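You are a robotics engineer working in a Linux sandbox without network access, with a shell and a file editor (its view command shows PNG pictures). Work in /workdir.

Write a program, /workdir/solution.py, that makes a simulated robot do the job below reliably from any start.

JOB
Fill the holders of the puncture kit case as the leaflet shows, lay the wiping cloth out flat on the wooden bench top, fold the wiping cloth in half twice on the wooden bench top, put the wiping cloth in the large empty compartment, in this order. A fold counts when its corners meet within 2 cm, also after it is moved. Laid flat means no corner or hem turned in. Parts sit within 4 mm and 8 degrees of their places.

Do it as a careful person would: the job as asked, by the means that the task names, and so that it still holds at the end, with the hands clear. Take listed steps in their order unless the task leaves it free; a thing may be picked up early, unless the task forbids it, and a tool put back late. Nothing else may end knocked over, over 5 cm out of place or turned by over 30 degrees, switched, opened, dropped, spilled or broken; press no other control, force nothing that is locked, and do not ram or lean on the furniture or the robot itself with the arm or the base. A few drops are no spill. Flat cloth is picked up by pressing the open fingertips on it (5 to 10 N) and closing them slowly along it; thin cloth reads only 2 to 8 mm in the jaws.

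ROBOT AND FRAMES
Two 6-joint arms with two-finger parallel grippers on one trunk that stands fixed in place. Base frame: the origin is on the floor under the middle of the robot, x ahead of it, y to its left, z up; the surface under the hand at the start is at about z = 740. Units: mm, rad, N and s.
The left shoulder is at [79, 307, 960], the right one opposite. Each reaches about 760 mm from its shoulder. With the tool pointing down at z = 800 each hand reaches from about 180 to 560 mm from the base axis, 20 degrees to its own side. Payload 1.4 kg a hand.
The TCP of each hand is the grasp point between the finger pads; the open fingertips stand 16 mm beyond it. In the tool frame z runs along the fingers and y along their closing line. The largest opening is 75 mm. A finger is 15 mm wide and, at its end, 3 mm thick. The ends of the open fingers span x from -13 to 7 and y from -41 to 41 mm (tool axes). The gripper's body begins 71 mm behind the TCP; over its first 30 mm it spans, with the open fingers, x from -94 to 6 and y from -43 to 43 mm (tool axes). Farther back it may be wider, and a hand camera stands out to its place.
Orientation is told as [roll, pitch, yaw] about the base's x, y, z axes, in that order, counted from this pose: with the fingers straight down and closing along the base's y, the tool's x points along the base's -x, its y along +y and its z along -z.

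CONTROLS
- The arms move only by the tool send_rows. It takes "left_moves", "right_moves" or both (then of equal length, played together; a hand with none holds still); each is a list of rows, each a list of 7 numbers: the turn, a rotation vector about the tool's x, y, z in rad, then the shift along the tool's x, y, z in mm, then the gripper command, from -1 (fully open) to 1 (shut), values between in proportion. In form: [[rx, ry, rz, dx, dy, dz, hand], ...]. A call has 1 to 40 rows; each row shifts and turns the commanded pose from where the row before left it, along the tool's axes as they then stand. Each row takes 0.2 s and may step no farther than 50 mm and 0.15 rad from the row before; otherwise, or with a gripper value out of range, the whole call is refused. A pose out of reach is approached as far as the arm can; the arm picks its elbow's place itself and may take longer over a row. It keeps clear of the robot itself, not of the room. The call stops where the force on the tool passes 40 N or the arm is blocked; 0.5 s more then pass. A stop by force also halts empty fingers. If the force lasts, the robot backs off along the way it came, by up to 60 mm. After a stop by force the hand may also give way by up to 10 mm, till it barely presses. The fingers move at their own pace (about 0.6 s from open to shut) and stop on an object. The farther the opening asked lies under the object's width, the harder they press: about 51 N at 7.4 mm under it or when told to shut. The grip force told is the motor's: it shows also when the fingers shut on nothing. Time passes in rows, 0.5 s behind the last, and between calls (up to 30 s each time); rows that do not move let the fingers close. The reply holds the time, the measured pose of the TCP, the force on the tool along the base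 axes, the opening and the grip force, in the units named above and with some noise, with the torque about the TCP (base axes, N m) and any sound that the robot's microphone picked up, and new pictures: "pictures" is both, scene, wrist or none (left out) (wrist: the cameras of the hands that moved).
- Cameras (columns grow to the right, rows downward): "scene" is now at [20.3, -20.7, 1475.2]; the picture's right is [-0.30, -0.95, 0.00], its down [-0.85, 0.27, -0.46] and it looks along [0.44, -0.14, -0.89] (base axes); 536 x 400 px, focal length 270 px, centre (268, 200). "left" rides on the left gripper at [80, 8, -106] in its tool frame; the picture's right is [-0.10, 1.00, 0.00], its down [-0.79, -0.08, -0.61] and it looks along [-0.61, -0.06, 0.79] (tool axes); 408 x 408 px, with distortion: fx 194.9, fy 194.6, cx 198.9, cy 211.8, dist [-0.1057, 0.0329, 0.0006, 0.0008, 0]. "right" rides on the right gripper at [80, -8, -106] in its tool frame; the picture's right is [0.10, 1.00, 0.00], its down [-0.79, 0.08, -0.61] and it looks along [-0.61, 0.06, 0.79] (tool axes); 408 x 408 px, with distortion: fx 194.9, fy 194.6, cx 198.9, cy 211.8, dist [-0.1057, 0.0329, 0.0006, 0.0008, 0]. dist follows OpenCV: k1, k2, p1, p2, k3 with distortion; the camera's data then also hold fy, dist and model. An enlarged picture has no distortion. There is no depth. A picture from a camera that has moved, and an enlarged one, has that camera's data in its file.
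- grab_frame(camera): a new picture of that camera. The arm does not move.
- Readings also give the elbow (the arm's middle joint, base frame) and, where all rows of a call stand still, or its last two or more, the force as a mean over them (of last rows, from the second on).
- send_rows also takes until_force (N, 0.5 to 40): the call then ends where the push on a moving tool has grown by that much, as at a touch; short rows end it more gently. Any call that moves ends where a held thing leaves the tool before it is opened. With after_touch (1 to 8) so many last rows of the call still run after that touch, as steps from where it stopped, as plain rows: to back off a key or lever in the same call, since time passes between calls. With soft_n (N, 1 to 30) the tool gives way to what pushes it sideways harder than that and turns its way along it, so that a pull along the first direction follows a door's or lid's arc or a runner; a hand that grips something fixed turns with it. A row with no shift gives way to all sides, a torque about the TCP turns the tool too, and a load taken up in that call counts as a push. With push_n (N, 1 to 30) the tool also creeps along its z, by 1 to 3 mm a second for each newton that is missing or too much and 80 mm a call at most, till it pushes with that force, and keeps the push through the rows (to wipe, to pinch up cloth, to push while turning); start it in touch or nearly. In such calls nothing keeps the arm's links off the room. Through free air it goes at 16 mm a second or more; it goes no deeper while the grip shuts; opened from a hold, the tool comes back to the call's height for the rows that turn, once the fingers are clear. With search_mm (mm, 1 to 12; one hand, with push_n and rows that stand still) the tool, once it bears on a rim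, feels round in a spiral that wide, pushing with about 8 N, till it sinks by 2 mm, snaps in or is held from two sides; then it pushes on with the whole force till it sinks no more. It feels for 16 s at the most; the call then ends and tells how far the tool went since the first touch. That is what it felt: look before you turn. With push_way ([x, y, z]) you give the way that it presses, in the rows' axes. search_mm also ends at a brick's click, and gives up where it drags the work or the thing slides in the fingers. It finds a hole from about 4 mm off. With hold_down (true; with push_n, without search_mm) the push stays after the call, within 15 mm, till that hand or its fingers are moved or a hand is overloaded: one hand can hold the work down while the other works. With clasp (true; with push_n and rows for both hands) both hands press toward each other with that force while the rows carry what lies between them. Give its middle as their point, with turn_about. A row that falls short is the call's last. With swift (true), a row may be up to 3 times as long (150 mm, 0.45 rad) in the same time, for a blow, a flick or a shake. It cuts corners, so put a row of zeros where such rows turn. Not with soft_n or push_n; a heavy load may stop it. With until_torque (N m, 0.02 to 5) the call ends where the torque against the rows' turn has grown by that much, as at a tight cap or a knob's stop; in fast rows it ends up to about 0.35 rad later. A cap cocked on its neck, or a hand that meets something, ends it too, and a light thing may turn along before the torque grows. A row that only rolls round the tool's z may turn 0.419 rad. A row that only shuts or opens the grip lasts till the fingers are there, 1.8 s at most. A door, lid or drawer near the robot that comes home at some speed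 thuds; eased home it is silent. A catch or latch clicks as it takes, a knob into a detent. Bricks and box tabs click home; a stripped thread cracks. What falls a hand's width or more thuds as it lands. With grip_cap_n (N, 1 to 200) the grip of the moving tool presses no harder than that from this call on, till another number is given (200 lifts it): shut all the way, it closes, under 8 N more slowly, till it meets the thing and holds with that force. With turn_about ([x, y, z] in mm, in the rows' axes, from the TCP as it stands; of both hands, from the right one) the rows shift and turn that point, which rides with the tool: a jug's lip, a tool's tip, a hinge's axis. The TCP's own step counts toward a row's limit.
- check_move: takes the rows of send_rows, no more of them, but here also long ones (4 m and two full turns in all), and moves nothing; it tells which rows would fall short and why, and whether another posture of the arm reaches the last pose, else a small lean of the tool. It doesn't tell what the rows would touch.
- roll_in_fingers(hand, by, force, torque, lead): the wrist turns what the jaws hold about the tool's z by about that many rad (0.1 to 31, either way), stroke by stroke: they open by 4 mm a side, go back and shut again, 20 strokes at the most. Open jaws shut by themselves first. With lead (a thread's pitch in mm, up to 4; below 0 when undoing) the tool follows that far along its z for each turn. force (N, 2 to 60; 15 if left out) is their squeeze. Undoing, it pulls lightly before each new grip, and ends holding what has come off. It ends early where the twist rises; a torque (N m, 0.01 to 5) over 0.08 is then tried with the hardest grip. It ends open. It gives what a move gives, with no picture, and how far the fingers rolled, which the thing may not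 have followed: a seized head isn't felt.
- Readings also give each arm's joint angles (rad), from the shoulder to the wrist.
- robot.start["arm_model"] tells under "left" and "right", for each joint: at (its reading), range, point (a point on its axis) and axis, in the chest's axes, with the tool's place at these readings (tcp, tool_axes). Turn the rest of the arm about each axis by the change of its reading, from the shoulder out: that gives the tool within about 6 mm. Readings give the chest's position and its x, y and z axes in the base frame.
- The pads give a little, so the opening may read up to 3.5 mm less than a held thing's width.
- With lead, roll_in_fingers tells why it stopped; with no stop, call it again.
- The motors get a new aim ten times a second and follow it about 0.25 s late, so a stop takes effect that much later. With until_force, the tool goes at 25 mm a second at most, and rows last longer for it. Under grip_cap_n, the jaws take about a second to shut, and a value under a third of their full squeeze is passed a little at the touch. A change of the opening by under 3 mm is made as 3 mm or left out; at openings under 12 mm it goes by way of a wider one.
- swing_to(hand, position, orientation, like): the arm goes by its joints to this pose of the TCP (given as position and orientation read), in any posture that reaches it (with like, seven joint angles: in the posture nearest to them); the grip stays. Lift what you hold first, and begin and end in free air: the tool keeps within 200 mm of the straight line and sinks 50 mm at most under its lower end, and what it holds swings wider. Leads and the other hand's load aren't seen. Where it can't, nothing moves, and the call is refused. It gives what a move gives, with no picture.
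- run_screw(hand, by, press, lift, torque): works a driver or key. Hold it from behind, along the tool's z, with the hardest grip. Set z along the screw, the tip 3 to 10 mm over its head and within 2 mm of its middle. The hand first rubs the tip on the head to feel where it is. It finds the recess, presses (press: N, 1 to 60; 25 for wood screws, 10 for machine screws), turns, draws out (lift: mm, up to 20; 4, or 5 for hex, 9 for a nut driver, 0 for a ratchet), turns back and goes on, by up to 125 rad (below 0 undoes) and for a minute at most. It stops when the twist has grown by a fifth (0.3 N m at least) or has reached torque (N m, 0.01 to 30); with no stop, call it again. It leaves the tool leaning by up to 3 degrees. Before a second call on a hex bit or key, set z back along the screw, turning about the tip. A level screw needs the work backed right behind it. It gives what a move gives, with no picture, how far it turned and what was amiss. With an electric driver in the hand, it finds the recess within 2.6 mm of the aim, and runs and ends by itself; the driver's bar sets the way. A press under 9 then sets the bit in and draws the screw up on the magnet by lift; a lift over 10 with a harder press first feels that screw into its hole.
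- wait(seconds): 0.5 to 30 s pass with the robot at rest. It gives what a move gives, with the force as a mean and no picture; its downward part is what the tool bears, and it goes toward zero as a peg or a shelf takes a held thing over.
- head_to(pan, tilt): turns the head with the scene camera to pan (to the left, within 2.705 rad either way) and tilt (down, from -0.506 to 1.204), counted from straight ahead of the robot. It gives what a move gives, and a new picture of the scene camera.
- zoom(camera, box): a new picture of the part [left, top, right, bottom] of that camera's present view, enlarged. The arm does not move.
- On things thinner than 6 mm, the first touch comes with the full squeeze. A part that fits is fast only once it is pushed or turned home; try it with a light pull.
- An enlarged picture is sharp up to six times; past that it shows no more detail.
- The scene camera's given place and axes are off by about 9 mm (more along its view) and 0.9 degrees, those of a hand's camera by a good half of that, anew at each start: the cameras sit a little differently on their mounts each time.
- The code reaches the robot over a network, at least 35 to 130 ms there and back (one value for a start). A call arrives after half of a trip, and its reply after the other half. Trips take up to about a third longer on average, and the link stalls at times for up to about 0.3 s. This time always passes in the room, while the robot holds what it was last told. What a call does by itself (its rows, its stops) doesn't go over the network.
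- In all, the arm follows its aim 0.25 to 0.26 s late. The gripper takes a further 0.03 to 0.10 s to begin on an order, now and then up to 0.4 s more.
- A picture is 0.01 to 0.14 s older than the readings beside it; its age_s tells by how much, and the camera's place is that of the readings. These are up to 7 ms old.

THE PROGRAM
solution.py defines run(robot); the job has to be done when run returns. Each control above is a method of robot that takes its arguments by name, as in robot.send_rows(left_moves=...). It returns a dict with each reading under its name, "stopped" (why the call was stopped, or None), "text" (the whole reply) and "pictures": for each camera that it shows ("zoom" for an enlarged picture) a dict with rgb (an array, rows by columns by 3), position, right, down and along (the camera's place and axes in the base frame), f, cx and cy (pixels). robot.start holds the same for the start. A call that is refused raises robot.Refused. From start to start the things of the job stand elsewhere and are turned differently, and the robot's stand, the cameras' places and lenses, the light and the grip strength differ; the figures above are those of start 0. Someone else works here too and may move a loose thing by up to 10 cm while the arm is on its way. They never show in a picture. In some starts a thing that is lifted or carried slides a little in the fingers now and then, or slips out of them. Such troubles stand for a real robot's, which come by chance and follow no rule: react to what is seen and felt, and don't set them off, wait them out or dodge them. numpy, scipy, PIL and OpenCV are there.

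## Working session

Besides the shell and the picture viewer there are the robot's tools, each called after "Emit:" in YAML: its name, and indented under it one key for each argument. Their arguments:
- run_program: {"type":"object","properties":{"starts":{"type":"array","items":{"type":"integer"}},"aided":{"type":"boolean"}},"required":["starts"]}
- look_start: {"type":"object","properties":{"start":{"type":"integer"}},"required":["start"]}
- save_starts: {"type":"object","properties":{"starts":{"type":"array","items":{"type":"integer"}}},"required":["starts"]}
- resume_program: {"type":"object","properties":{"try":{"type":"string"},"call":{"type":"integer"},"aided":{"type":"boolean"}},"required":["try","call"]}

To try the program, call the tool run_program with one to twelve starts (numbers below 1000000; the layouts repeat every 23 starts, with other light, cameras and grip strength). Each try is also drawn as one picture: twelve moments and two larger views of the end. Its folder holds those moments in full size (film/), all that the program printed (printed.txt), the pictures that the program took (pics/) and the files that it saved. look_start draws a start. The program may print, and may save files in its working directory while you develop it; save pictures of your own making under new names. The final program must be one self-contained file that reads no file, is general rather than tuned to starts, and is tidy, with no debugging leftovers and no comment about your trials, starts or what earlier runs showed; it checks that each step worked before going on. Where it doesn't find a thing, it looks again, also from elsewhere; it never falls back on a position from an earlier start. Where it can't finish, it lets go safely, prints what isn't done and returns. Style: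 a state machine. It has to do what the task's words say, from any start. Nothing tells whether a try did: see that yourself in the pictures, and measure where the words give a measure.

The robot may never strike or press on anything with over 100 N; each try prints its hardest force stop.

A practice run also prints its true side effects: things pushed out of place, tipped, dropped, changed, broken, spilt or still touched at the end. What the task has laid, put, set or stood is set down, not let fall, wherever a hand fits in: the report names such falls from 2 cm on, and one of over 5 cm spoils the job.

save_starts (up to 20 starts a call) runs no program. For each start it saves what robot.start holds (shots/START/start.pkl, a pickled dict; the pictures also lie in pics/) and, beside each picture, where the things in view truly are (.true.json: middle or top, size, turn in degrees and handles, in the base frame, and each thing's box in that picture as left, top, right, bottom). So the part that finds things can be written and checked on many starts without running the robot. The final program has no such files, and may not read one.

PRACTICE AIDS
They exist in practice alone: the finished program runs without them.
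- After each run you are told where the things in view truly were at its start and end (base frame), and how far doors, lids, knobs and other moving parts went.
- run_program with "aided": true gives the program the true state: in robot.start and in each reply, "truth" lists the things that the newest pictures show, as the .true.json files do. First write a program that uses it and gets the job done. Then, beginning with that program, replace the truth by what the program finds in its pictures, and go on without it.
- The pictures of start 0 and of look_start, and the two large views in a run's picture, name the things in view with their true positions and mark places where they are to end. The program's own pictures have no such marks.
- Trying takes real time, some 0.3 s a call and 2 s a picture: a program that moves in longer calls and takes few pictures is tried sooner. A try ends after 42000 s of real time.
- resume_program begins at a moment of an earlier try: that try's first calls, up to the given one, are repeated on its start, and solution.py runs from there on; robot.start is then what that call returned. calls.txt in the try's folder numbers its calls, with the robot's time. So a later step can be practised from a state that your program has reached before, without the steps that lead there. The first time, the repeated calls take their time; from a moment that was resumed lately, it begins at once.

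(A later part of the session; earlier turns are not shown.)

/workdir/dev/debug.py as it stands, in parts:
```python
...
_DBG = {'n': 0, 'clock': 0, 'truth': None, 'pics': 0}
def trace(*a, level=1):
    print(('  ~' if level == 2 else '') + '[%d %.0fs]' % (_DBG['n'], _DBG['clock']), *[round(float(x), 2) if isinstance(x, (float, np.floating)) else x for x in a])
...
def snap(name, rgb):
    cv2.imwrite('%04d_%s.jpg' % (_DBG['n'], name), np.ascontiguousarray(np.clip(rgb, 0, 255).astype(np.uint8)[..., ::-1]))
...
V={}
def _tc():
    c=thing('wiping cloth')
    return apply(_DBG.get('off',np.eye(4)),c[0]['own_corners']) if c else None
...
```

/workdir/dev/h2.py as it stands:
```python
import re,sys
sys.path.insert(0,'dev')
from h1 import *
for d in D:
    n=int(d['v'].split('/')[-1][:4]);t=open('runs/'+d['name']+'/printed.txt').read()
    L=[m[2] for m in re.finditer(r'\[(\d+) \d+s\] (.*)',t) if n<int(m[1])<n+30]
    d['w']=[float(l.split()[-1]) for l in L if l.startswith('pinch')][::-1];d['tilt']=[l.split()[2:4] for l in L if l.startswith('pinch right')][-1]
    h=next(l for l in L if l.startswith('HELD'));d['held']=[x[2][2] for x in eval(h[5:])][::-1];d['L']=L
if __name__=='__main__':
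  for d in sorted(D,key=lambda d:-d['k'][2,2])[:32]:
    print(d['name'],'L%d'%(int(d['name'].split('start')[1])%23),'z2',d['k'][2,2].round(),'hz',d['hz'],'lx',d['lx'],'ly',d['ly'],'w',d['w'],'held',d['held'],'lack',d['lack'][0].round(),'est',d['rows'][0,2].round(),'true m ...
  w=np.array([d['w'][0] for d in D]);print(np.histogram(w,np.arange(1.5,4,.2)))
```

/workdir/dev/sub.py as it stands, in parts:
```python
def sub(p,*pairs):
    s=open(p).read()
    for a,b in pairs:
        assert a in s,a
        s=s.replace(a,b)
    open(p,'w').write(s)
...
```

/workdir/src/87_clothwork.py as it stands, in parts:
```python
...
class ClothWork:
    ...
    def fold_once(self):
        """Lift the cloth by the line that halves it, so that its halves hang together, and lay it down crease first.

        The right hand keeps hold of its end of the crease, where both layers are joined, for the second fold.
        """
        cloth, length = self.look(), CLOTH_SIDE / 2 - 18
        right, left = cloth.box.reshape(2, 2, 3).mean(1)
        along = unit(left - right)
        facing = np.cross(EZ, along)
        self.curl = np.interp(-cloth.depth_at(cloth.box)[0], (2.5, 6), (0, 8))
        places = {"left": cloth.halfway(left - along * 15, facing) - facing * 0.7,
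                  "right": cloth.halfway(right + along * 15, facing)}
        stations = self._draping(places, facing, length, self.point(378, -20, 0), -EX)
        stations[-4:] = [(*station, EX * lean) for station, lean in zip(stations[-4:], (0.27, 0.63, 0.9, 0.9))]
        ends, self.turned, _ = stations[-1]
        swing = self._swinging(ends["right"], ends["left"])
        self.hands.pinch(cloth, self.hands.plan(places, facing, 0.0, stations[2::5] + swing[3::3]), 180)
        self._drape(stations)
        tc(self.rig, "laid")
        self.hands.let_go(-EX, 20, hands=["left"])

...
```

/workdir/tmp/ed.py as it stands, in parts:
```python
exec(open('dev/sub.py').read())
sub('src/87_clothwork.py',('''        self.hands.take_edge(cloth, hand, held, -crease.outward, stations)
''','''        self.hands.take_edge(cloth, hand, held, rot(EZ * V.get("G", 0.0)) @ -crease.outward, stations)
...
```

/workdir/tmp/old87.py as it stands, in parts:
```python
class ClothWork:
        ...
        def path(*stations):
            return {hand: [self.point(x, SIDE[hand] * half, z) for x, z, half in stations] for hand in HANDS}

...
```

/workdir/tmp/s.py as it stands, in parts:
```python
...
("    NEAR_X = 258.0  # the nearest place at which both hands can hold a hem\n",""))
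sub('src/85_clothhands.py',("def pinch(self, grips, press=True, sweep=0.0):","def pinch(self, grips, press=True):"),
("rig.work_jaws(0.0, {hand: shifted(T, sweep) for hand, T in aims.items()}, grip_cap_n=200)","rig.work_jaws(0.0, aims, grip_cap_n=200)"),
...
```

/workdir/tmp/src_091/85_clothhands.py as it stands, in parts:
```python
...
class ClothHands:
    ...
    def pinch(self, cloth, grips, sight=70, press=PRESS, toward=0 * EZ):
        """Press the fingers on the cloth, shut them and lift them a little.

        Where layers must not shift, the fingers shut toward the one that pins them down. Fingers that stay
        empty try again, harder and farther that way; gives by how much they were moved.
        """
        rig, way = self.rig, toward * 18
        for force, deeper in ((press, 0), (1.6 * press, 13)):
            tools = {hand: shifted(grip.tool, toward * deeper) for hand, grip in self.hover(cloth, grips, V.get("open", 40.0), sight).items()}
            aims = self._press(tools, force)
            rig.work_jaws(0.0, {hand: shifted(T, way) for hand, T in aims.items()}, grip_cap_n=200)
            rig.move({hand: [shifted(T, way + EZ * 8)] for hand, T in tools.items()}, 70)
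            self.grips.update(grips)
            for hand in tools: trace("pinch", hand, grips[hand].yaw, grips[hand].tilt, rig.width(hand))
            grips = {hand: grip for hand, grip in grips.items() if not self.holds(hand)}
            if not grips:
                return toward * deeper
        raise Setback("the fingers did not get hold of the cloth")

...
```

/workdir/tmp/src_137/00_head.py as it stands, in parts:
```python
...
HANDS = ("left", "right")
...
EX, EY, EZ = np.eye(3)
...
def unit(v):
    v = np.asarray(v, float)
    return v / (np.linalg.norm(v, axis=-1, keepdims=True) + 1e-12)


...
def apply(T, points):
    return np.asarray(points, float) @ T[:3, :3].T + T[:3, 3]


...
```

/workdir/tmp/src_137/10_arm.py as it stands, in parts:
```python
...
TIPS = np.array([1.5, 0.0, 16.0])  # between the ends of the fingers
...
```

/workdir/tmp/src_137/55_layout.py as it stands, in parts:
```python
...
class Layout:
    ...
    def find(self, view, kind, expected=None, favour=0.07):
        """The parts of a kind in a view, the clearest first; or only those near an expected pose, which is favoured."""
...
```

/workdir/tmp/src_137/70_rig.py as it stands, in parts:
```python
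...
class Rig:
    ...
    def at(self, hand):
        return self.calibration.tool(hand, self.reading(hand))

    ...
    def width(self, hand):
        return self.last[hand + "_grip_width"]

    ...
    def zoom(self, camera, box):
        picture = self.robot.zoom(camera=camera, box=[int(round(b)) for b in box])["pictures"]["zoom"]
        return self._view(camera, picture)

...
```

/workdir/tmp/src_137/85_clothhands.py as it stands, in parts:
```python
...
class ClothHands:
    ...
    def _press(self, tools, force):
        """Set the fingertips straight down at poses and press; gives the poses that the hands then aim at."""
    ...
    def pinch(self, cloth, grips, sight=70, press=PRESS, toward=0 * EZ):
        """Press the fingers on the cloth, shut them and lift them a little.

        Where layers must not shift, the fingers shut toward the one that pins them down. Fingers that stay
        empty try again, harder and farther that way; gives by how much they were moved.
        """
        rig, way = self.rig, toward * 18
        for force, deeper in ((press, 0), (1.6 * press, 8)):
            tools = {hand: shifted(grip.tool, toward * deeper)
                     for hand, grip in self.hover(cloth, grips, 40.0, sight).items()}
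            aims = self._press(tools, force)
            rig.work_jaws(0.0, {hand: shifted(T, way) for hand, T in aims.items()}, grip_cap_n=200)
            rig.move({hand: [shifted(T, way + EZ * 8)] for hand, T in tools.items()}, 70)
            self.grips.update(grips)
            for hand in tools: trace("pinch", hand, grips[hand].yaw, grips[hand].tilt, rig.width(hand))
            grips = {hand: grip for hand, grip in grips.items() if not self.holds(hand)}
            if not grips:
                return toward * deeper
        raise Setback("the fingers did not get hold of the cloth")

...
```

View /workdir/tmp/m.png

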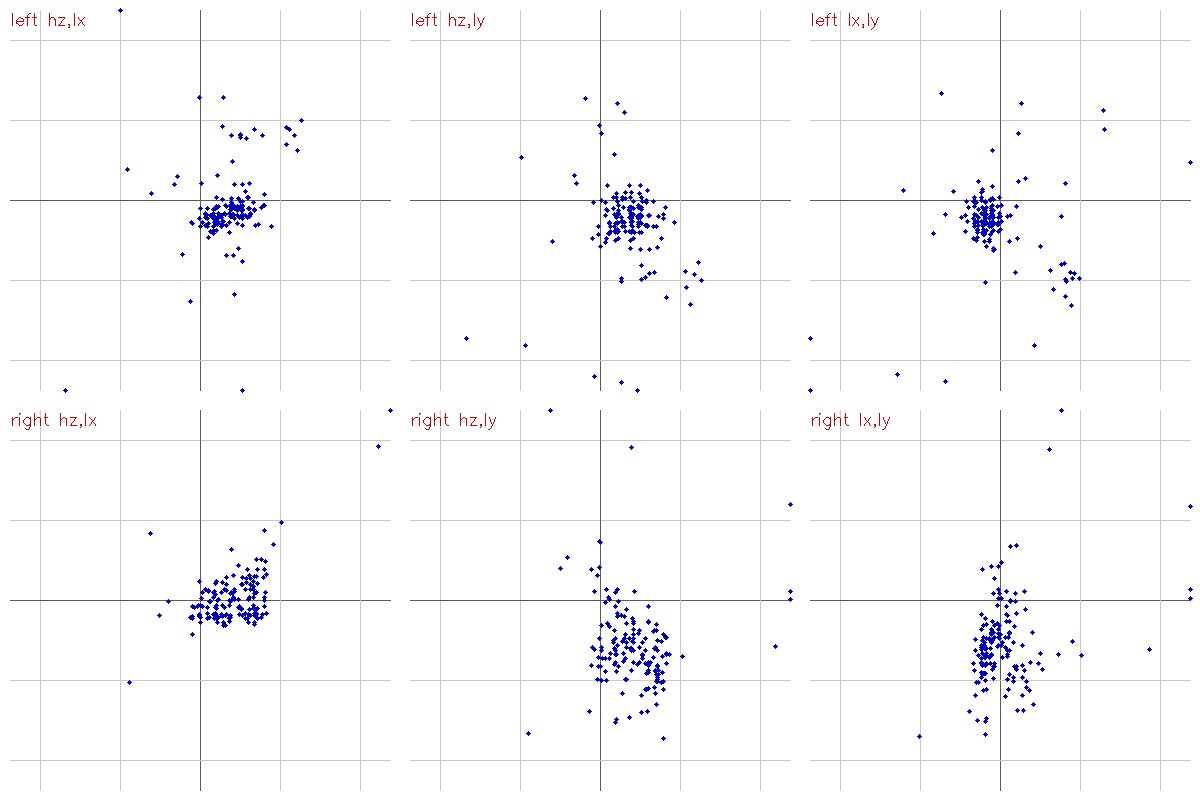

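```bash
cd /workdir && sed -n 52,64p dev/debug.py; grep -n "def work_jaws" -A22 src/70_rig.py; cat > dev/h3.py <<'E'
import sys;sys.path.insert(0,'/workdir/dev')
from h2 import *
import collections
C=collections.defaultdict(list)
for d in D:
    L=d['L'];lx,ly=d['lx'][1],d['ly'][1]
    c='A' if 4<lx<14 and ly<-5 else 'ok' if abs(lx+1.5)<5 and abs(ly+3)<7 else 'other'
    pl=[l for l in L if l.startswith('pinch left')][-1].split();st=[l[26:40] for l in L if l.startswith('NOTE')]
    H=eval(next(l for l in L if l.startswith('HELD'))[5:]);h=np.array(H[0][2],float);p=d['hang'][1]
    sh=[np.array(re.findall(r'-?\d+\.\d*',l)[:4],float) for l in L if l.startswith('shift_in')][0]
    r=d['rows'];k=d['k']
    C[c].append(np.r_[float(pl[2]),float(pl[3])*10,np.linalg.norm(h),d['lack'][-1],r[-1,2],r[-1,:2].mean(),r[4:9,2].mean(),k[[0,3],0].mean(),k[3,0],r[-1,1],np.array(d['ga'])[1:]*123,sh,any('left' in s for s in st),any('right' in s for s in st)])
    if c!='ok': print(c,d['name'][:3],d['name'][9:],'L%d'%(int(d['name'][9:])%23),lx,ly,C[c][-1][:12])
np.set_printoptions(precision=2)
print('yaw tilt*10 len lack est mid estmid truemid k3 nearhem ga1 ga2 sx sy rot scale stopL stopR')
for c in ('ok','A'): a=np.array(C[c]);print(c,len(a),a.mean(0),'\n   ',a.std(0))
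E
python3 dev/h3.py
```

```text
def trace_hang(rig):
    if _tc() is None: return
    rig.robot.grab_frame(camera='right')
    if V.get('pics'):
        for h in HANDS:
            if rig.jaws[h]==0: snap('hand',rig.zoom(h,[100,40,300,240]).rgb)
    if V.get('hangpic') and not V.get('fold'):
        k=_tc();snap('hang',rig.zoom_on(k[np.argsort(k[:,2])[:2]]+[0,0,30],60).rgb)
    if V.get('fold'): trace('CLOTH hang',gaps(_tc()))
    trace('HELD',[(h,rig.width(h),true_near(apply(rig.at(h),TIPS)).tolist()) for h in HANDS if rig.jaws[h]==0])
def trace_fit(tag,v,kind,T):
    dump(tag,(v.rgb.astype(np.uint8),v.pose,v.focal,v.centre,v.clear>0,kind.name,T))
def trace_case(v,T):
198:    def work_jaws(self, opening, targets, **options):
199-        """Open or shut the fingers slowly while the hands go to poses."""
200-        for _ in range(4):
201-            starts = {hand: min(self.width(hand), 75.0) for hand in targets}
202-            count = max(3, *(int(abs(opening - start) / 4.5) for start in starts.values()))
203-            rows = {}
204-            for hand, target in targets.items():
205-                self.jaws[hand] = opening
206-                steps = self._rows(hand, self.aim[hand], self.calibration.reading_for(hand, target), count)
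207-                widths = np.linspace(starts[hand], opening, count + 1)[1:]
208-                rows[hand] = [step[:6] + [1 - width / 37.5] for step, width in zip(steps, widths)]
209-            if not self.send(rows, loaded=True, **options):
210-                break
211-
212-    def route(self, hand, target, height, start=None):
213-        """Poses that lead up to a height, across it by the joints, and down to a target."""
214-        start = self.at(hand) if start is None else start
215-        ends = [self.raised(hand, T, height) for T in (start, target)]
216-        first, last = (joints(hand, self.leaned(hand, self.off_deck(hand, T), 0.05)) for T in ends)
217-        path = [start, self.off_deck(hand, start, self.width(hand), 10.0), ends[0]]
218-        for q in np.linspace(first, last, int(np.abs(last - first).max() / 0.5) + 2):
219-            T = link_frames(hand, q)[-1]
220-            T[2, 3] = max(T[2, 3], min(ends[0][2, 3], ends[1][2, 3]))
A 091 44 L21 9.0 -9.0 [ -1.3   1.6 109.5   3.    0.    0.   -1.   -1.8 135.3 136.5  -0.9  -1.6]
A 092 54 L8 6.0 -9.0 [ -1.4   0.8 110.9   2.   -1.   -0.5  -0.6  -0.8 136.1 136.5   0.8   0.5]
other 092 66 L20 -34.0 -33.0 [  -1.5    1.6  106.9   13.     1.     0.5    0.  -128.7 -126.4  132.    -3.1   -1.9]
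A 097 75 L6 5.0 -6.0 [ -1.3   3.2 111.6   8.    3.    0.5  -0.4  -1.  132.7 134.5  -2.1  -2.8]
other 097 83 L14 4.0 -18.0 [  -1.4    1.6  106.2   16.     0.     2.     0.     1.1 -126.1  132.    -2.5   -2.6]
other 097 90 L21 24.0 5.0 [  -1.5    3.2  103.2   40.    -6.     1.    -6.8   -0.9 -121.   119.    -1.3   -2.5]
other 097 90 L21 -37.0 -17.0 [ -1.5   2.4 107.2  16.5  -2.   -0.2  -0.4  -3.3 126.7 129.5  -0.1   1.3]
other 100 110 L18 -13.0 -22.0 [  -1.6    4.8  111.    15.5   -1.    -1.8   -0.6 -122.9 -111.7  128.5    1.8   -1.2]
other 100 93 L1 -1.0 6.0 [ -1.3   1.6 119.6   2.   -1.   -1.   -0.8 -16.5 122.  136.   -0.9  -1.5]
other 100 97 L5 -8.0 -4.0 [ -1.4   1.6 117.7   4.5  -2.   -0.8  -0.2  -2.4 133.3 135.   -0.2  -1.2]
other 102 116 L1 13.0 11.0 [  -1.6    1.6  112.3    7.    -2.    -0.5    0.     0.1 -138.5  134.     1.     3. ]
other 102 117 L2 8.0 2.0 [  -1.6    1.6  112.3    5.5    0.    -0.2   -0.6    2.6 -134.9  135.    -1.9   -0.8]
other 102 126 L11 13.0 9.0 [  -1.6    1.6  116.1    6.    -2.    -2.5   -0.4    1.2 -137.2  132.5    0.     0.7]
other 102 127 L12 3.0 12.0 [  -1.6    1.6  104.8    4.5   -1.    -2.2   -0.6    1.3 -137.3  133.5   -1.7   -0.4]
other 102 129 L14 8.0 -2.0 [  -1.6    1.6  112.7    1.5   -5.    -4.8    0.6   -0.4 -137.9  132.5   -1.4   -0.6]
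other 102 134 L19 2.0 8.0 [  -1.6    1.6  113.6    5.5    2.     0.2    0.     1.  -136.5  135.5    2.7    3.9]
A 104 116 L1 8.0 -10.0 [ -1.2   1.6 115.3   0.    0.    0.   -0.4  -1.3 137.1 138.   -1.2  -0.7]
A 104 126 L11 9.0 -13.0 [ -1.3   1.6 111.7   1.5   1.    1.2  -1.   -0.8 136.8 138.5   1.3   1.7]
A 104 140 L2 7.0 -11.0 [ -1.2   1.6 109.2   3.    1.    0.5   0.8  -1.5 134.8 137.    1.    1.1]
A 104 145 L7 8.0 -10.0 [ -1.3   1.6 111.7   7.5   2.   -0.2  -0.8  -1.3 132.5 134.   -0.6  -1.1]
A 105 145 L7 8.0 -12.0 [ -1.2   1.6 110.5   5.5  -1.   -1.8  -0.4  -2.4 132.2 133.5   0.8  -0.7]
A 120 163 L2 10.0 -10.0 [ -1.1   1.6 107.5   2.   -1.   -0.5  -0.2  -2.2 135.4 136.5  -0.6  -0.5]
other 120 170 L9 -12.0 1.0 [ -1.3   4.8 113.4  12.5  -1.    1.2  -0.6  -0.3 130.1 133.   -3.3 -10.2]
A 123 156 L18 8.0 -8.0 [ -1.4   4.8 114.4   7.    1.    0.   -0.2   0.3 134.7 134.5   0.6  -2.7]
A 124 163 L2 9.0 -10.0 [ -1.2   1.6 110.8   6.   -1.   -0.5  -0.2  -2.3 132.6 134.5  -0.9  -1. ]
other 124 172 L11 -2.0 -10.0 [ -1.4   1.6 119.1   0.   -1.   -1.   -0.8  -2.9 135.2 137.    0.7   0.2]
other 125 156 L18 -7.0 -23.0 [ -1.4   5.6 114.7   4.    2.    1.   -0.8   0.9 138.4 137.    0.7   1. ]
other 125 170 L9 -7.0 -2.0 [ -1.3   4.8 114.1  12.5  -2.    1.8  -0.4   0.2 131.1 133.5  -1.3  -5.2]
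A 136 163 L2 9.0 -9.0 [ -1.2   1.6 111.8   1.    0.    0.5   0.6  -0.3 138.4 138.    1.    0.9]
A 136 172 L11 8.0 -8.0 [ -1.3   1.6 110.5   2.   -1.   -1.   -0.4  -2.4 135.2 136.   -0.8  -1.8]
other 136 175 L14 -7.0 13.0 [ -1.3   1.6 122.4   0.5  -1.   -0.8   0.4  -3.7 134.  137.   -1.2  -1.9]
yaw tilt*10 len lack est mid estmid truemid k3 nearhem ga1 ga2 sx sy rot scale stopL stopR
ok 132 [ -1.34   2.2  117.19   5.7   -0.77  -0.17  -0.2   -1.44 127.49 134.98  -0.97  -2.17  -1.02   2.27  -0.03  -2.02   0.16   0.08] 
    [ 0.09  1.17  3.19  4.05  1.65  1.01  0.59  1.31 40.25  1.88  2.01  2.5   1.09  1.49  0.12  0.85  0.37  0.26]
A 13 [ -1.28   1.91 111.2    3.73   0.23  -0.13  -0.32  -1.36 134.91 136.    -0.12  -0.67  -1.62   2.2   -0.    -1.8    0.08   0.23] 
    [0.08 0.97 1.97 2.6  1.25 0.73 0.51 0.8  1.87 1.59 1.03 1.34 0.79 0.92 0.09 0.56 0.27 0.42]
```

```bash
cd /workdir && grep -n "def _tc" -A4 dev/debug.py; grep -n "def snap" -A5 dev/debug.py; grep -n "def trace_state" -A12 dev/debug.py; cat dev/release.py; grep -n "def pressing" -A14 src/*.py; grep -n "def tips_pose" -A8 src/*.py; grep -n "def ease" -A24 src/70_rig.py
```

```text
34:def _tc():
35-    c=thing('wiping cloth')
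36-    return apply(_DBG.get('off',np.eye(4)),c[0]['own_corners']) if c else None
37-def true_near(p):
38-    k=_tc()
10:def snap(name, rgb):
11-    cv2.imwrite('%04d_%s.jpg' % (_DBG['n'], name), np.ascontiguousarray(np.clip(rgb, 0, 255).astype(np.uint8)[..., ::-1]))
12-def thing(n):
13-    return [t for t in _DBG['truth'] or [] if t['name'] == n]
14-def true_cloth(tag=''):
15-    c = thing('wiping cloth')
84:def trace_state(job,state):
85-    n=state.__name__;V['fold']=n in('fold_once','fold_twice','stow','restore','settle','inspect')
86-    if n not in('pick','place'):
87-        trace('STATE',n)
88-        _P(open('%04d_j%s.pkl'%(_DBG['n'],n),'wb')).dump((job,n,{k:v for k,v in _DBG.items()}))
89-    if n=='make_room' and thing('puncture kit case'):
90-        t=thing('puncture kit case')[0];_DBG['off']=job.rig.calibration.case()@inverse(pose(rot(EZ*np.radians(t['yaw']+90)),[*t['centre'][:2],740]))
91-    if n==V.get('stop'):
92-        if n=='restore': job.rig.park(*HANDS);trace_end(job)
93-        elif job.cloth: job.cloth.look()
94-        raise SystemExit
95-def trace_end(job):
96-    rig=job.rig;C=rig.calibration.case();c=apply(C,[95,0,0]);rig.turn_head(heading(c),1.0);m=ClothMap(rig.zoom_on(c,150),c,z=752);trace_cloth(m)
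import glob,re,ast,sys
out=[]
for f in sorted(glob.glob('/workdir/src/*.py')):
    for l in open(f):
        if re.match(r'\s*(for \w+ in \w+: )?(trace\w*|tc)\(',l): continue
        out.append(re.sub(r'''V\.get\(["']\w+["'], ([^)]*)\)''',r'\1',l))
s=''.join(out).replace('def run(self, state=None):\n        state = state or self.find_case','def run(self):\n        state = self.find_case').replace('self.surprise','misfit')
s=re.sub(r'\n *self\.view = view\n','\n',s)
ast.parse(s);assert not re.search(r'trace|V\.get|_DBG',s)
open('/workdir/solution.py','w').write(s);print(s.count('\n'),'lines')
src/10_arm.py:100:def pressing(hand, T, force, aside=0.0):
src/10_arm.py-101-    """The pose to aim at so that the soft arm, held up at T, presses down with that force, and aside with another."""
src/10_arm.py-102-    q = joints(hand, T)
src/10_arm.py-103-    frames = link_frames(hand, q)
src/10_arm.py-104-    torques = [f[:3, :3] @ axis @ np.cross(apply(T, TIPS) - f[:3, 3], aside - EZ * force)
src/10_arm.py-105-               for f, axis in zip(frames, JOINT_AXES)]
src/10_arm.py-106-    return link_frames(hand, q + torques / JOINT_STIFFNESS)[-1] @ inverse(frames[-1]) @ T
src/10_arm.py-107-
src/10_arm.py-108-
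src/10_arm.py-109-def bearing(hand, point):
src/10_arm.py-110-    return heading(np.asarray(point)[:2] - ARM_BASE[hand][:2])
src/10_arm.py-111-
src/10_arm.py-112-
src/10_arm.py-113-def tool_pose(point, yaw, tilt=0.0, toward=None):
src/10_arm.py-114-    """Fingers down and turned by yaw, then tilted so that they point toward a heading."""
src/10_arm.py:119:def tips_pose(point, yaw, tilt, sway=0.0):
src/10_arm.py-120-    """The lowest edge of the shut fingertips at a point; sway leans them along their closing line."""
src/10_arm.py-121-    R = rot(rot(EZ * yaw) @ EX * sway) @ tool_pose(point, yaw, tilt)[:3, :3]
src/10_arm.py-122-    return pose(R, point - R @ TIPS + EZ * 5.5 * abs(R[2, 0]))
src/10_arm.py-123-
src/10_arm.py-124-
src/10_arm.py-125-def finger_solids(opening):
src/10_arm.py-126-    return [(solid + EY * opening / 2) * [1, side, 1] for solid in FINGER for side in (-1, 1)]
src/10_arm.py-127-
168:    def ease(self, hand, target, tolerance, step=50.0):
169-        """Work the soft arm onto a nearby pose, correcting its aim by the readings.
170-
171-        It sinks by a step at most at a time, and only while it is about over the pose.
172-        """
173-        for _ in range(16):
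174-            over = self.above(hand, target, max(self.at(hand)[2, 3] - target[2, 3], 0))
175-            goal = self.calibration.reading_for(hand, shifted(target, EX * (over - target)[0, 3]))
176-            now = self.reading(hand)
177-            turn, way = step_between(now, goal)[:3], goal[:3, 3] - now[:3, 3]
178-            aside = np.linalg.norm(np.r_[way[:2], turn * [25, 25, 50]])
179-            trace("ease", way, aside, level=2)
180-            if aside < tolerance and abs(way[2]) < 0.8 + tolerance:
181-                return
182-            way[2] = max(way[2], -step * min(tolerance / aside, 1) ** 2)
183-            count = int(np.linalg.norm(np.r_[way / 10, turn / 0.1])) + 1
184-            aim = shifted(stepped(self.aim[hand], np.r_[turn, 0, 0, 0]), way)
185-            stopped = self.send({hand: self._rows(hand, self.aim[hand], aim, count) + self.still(hand, 1)}, loaded=True)
186-            if stopped or np.linalg.norm(self.aim[hand][:3, 3] - self.reading(hand)[:3, 3]) > 10:
187-                return
188-
189-    def still(self, hand, count):
190-        return [[0.0] * 6 + [1 - self.jaws[hand] / 37.5]] * count
191-
192-    def set_jaws(self, hand, opening, rows=1, **options):
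```

```bash
cd /workdir && python3 - <<'E'
exec(open('dev/sub.py').read())
sub('src/85_clothhands.py',('''            aims = self._press(tools, force)
''','''            trace_pinch(rig, tools, 0)
            aims = self._press(tools, force)
            trace_pinch(rig, tools, 1)
'''),('''aims.items()}, grip_cap_n=200)
''','''aims.items()}, grip_cap_n=200)
            trace_pinch(rig, tools, 2)
'''),('''            self.grips.update(grips)
''','''            trace_pinch(rig, tools, 3)
            self.grips.update(grips)
'''),('grips, 40.0, sight)','grips, V.get("open", 40.0), sight)'))
sub('src/87_clothwork.py',('''left - along * 15, facing) - facing * 0.7,''','''left - along * V.get("il", 15), facing) - facing * V.get("el", 1.5),'''),
('''right + along * 15, facing)}''','''right + along * V.get("ir", 15), facing) - facing * V.get("er", 0)}'''))
open('dev/debug.py','a').write('''
def trace_pinch(rig,tools,n):
    if _tc() is None or len(tools)<2 or not V.get('fold'): return
    rig.robot.grab_frame(camera='right');k=_tc()
    if n==0: _DBG['k0']=k;return
    far=np.cross(unit((tools['left']-tools['right'])[:3,3]),EZ);d=(k-_DBG['k0'])@far
    trace('PINCH',n,[[round(float(v),1) for v in (d[a],d[b],(apply(rig.at(h),TIPS)-apply(tools[h],TIPS))@far,rig.width(h))] for h,a,b in (('left',3,0),('right',2,1))])
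    if n in (1,3) and V.get('pics'):
        for h in HANDS: snap('pin%d%s'%(n,h),rig.zoom(h,[130,150,270,290]).rgb)
''')
E
cat > dev/pl.py <<'E'
# fold-1 pinch log
import sys,re,numpy as np
for d in sys.argv[1:]:
    t=open(d+'/printed.txt').read();V=eval(re.search(r'\] V (.*)',t)[1]);t=t[t.find('STATE fold_once'):]
    try:
        P=np.array([eval(m) for m in re.findall(r'PINCH \d (.*)',t)[:3]])
        g=lambda p:np.array(re.findall(r'-?\d+',re.search(p+' (.*)',t)[1]),int)[:6].reshape(2,3)[::-1]
        hang,laid=g('CLOTH hang pairs'),g('CLOTH pairs');H=eval(re.search('HELD (.*)',t)[1]);pi=re.findall(r'pinch \w+ (\S+) (\S+)',t)
    except Exception as e: print(d,repr(e));continue
    s=int(d.split('start')[1]);o='%d L%-2d'%(s,s%23)
    for j,n in enumerate('lr'):
        p=P[:,j];o+=' | %s%+.0f i%d t%.2f pr%+.0f,%+.0f e2 %+.1f e3 %+.1f in %.0f w%.1f len %.0f hz%+d laid%+d,%+d'%(n,V.get('e'+n,99),V.get('i'+n,15),float(pi[j][1]),p[0,:2].mean(),p[1,2]-p[0,2],(p[1,:2]-p[0,:2]).mean(),p[2,:2].mean()-p[2,2],p[1,0]-p[1,1],p[2,3],np.linalg.norm(H[j][2]),-hang[j,2],*laid[j,:2])
    print(o)
E
dev/j.sh "pics=1,nofill=1,stop='inspect',el=(-2,2,4,6,8,0)[int(r.start['left_position'][0]*10+r.start['right_position'][1]*10)%6],er=(-6,-4,-2,2,4,6)[int(r.start['left_position'][1]*10+r.start['right_position'][2]*10)%6]"
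```

```text
(no output)
```

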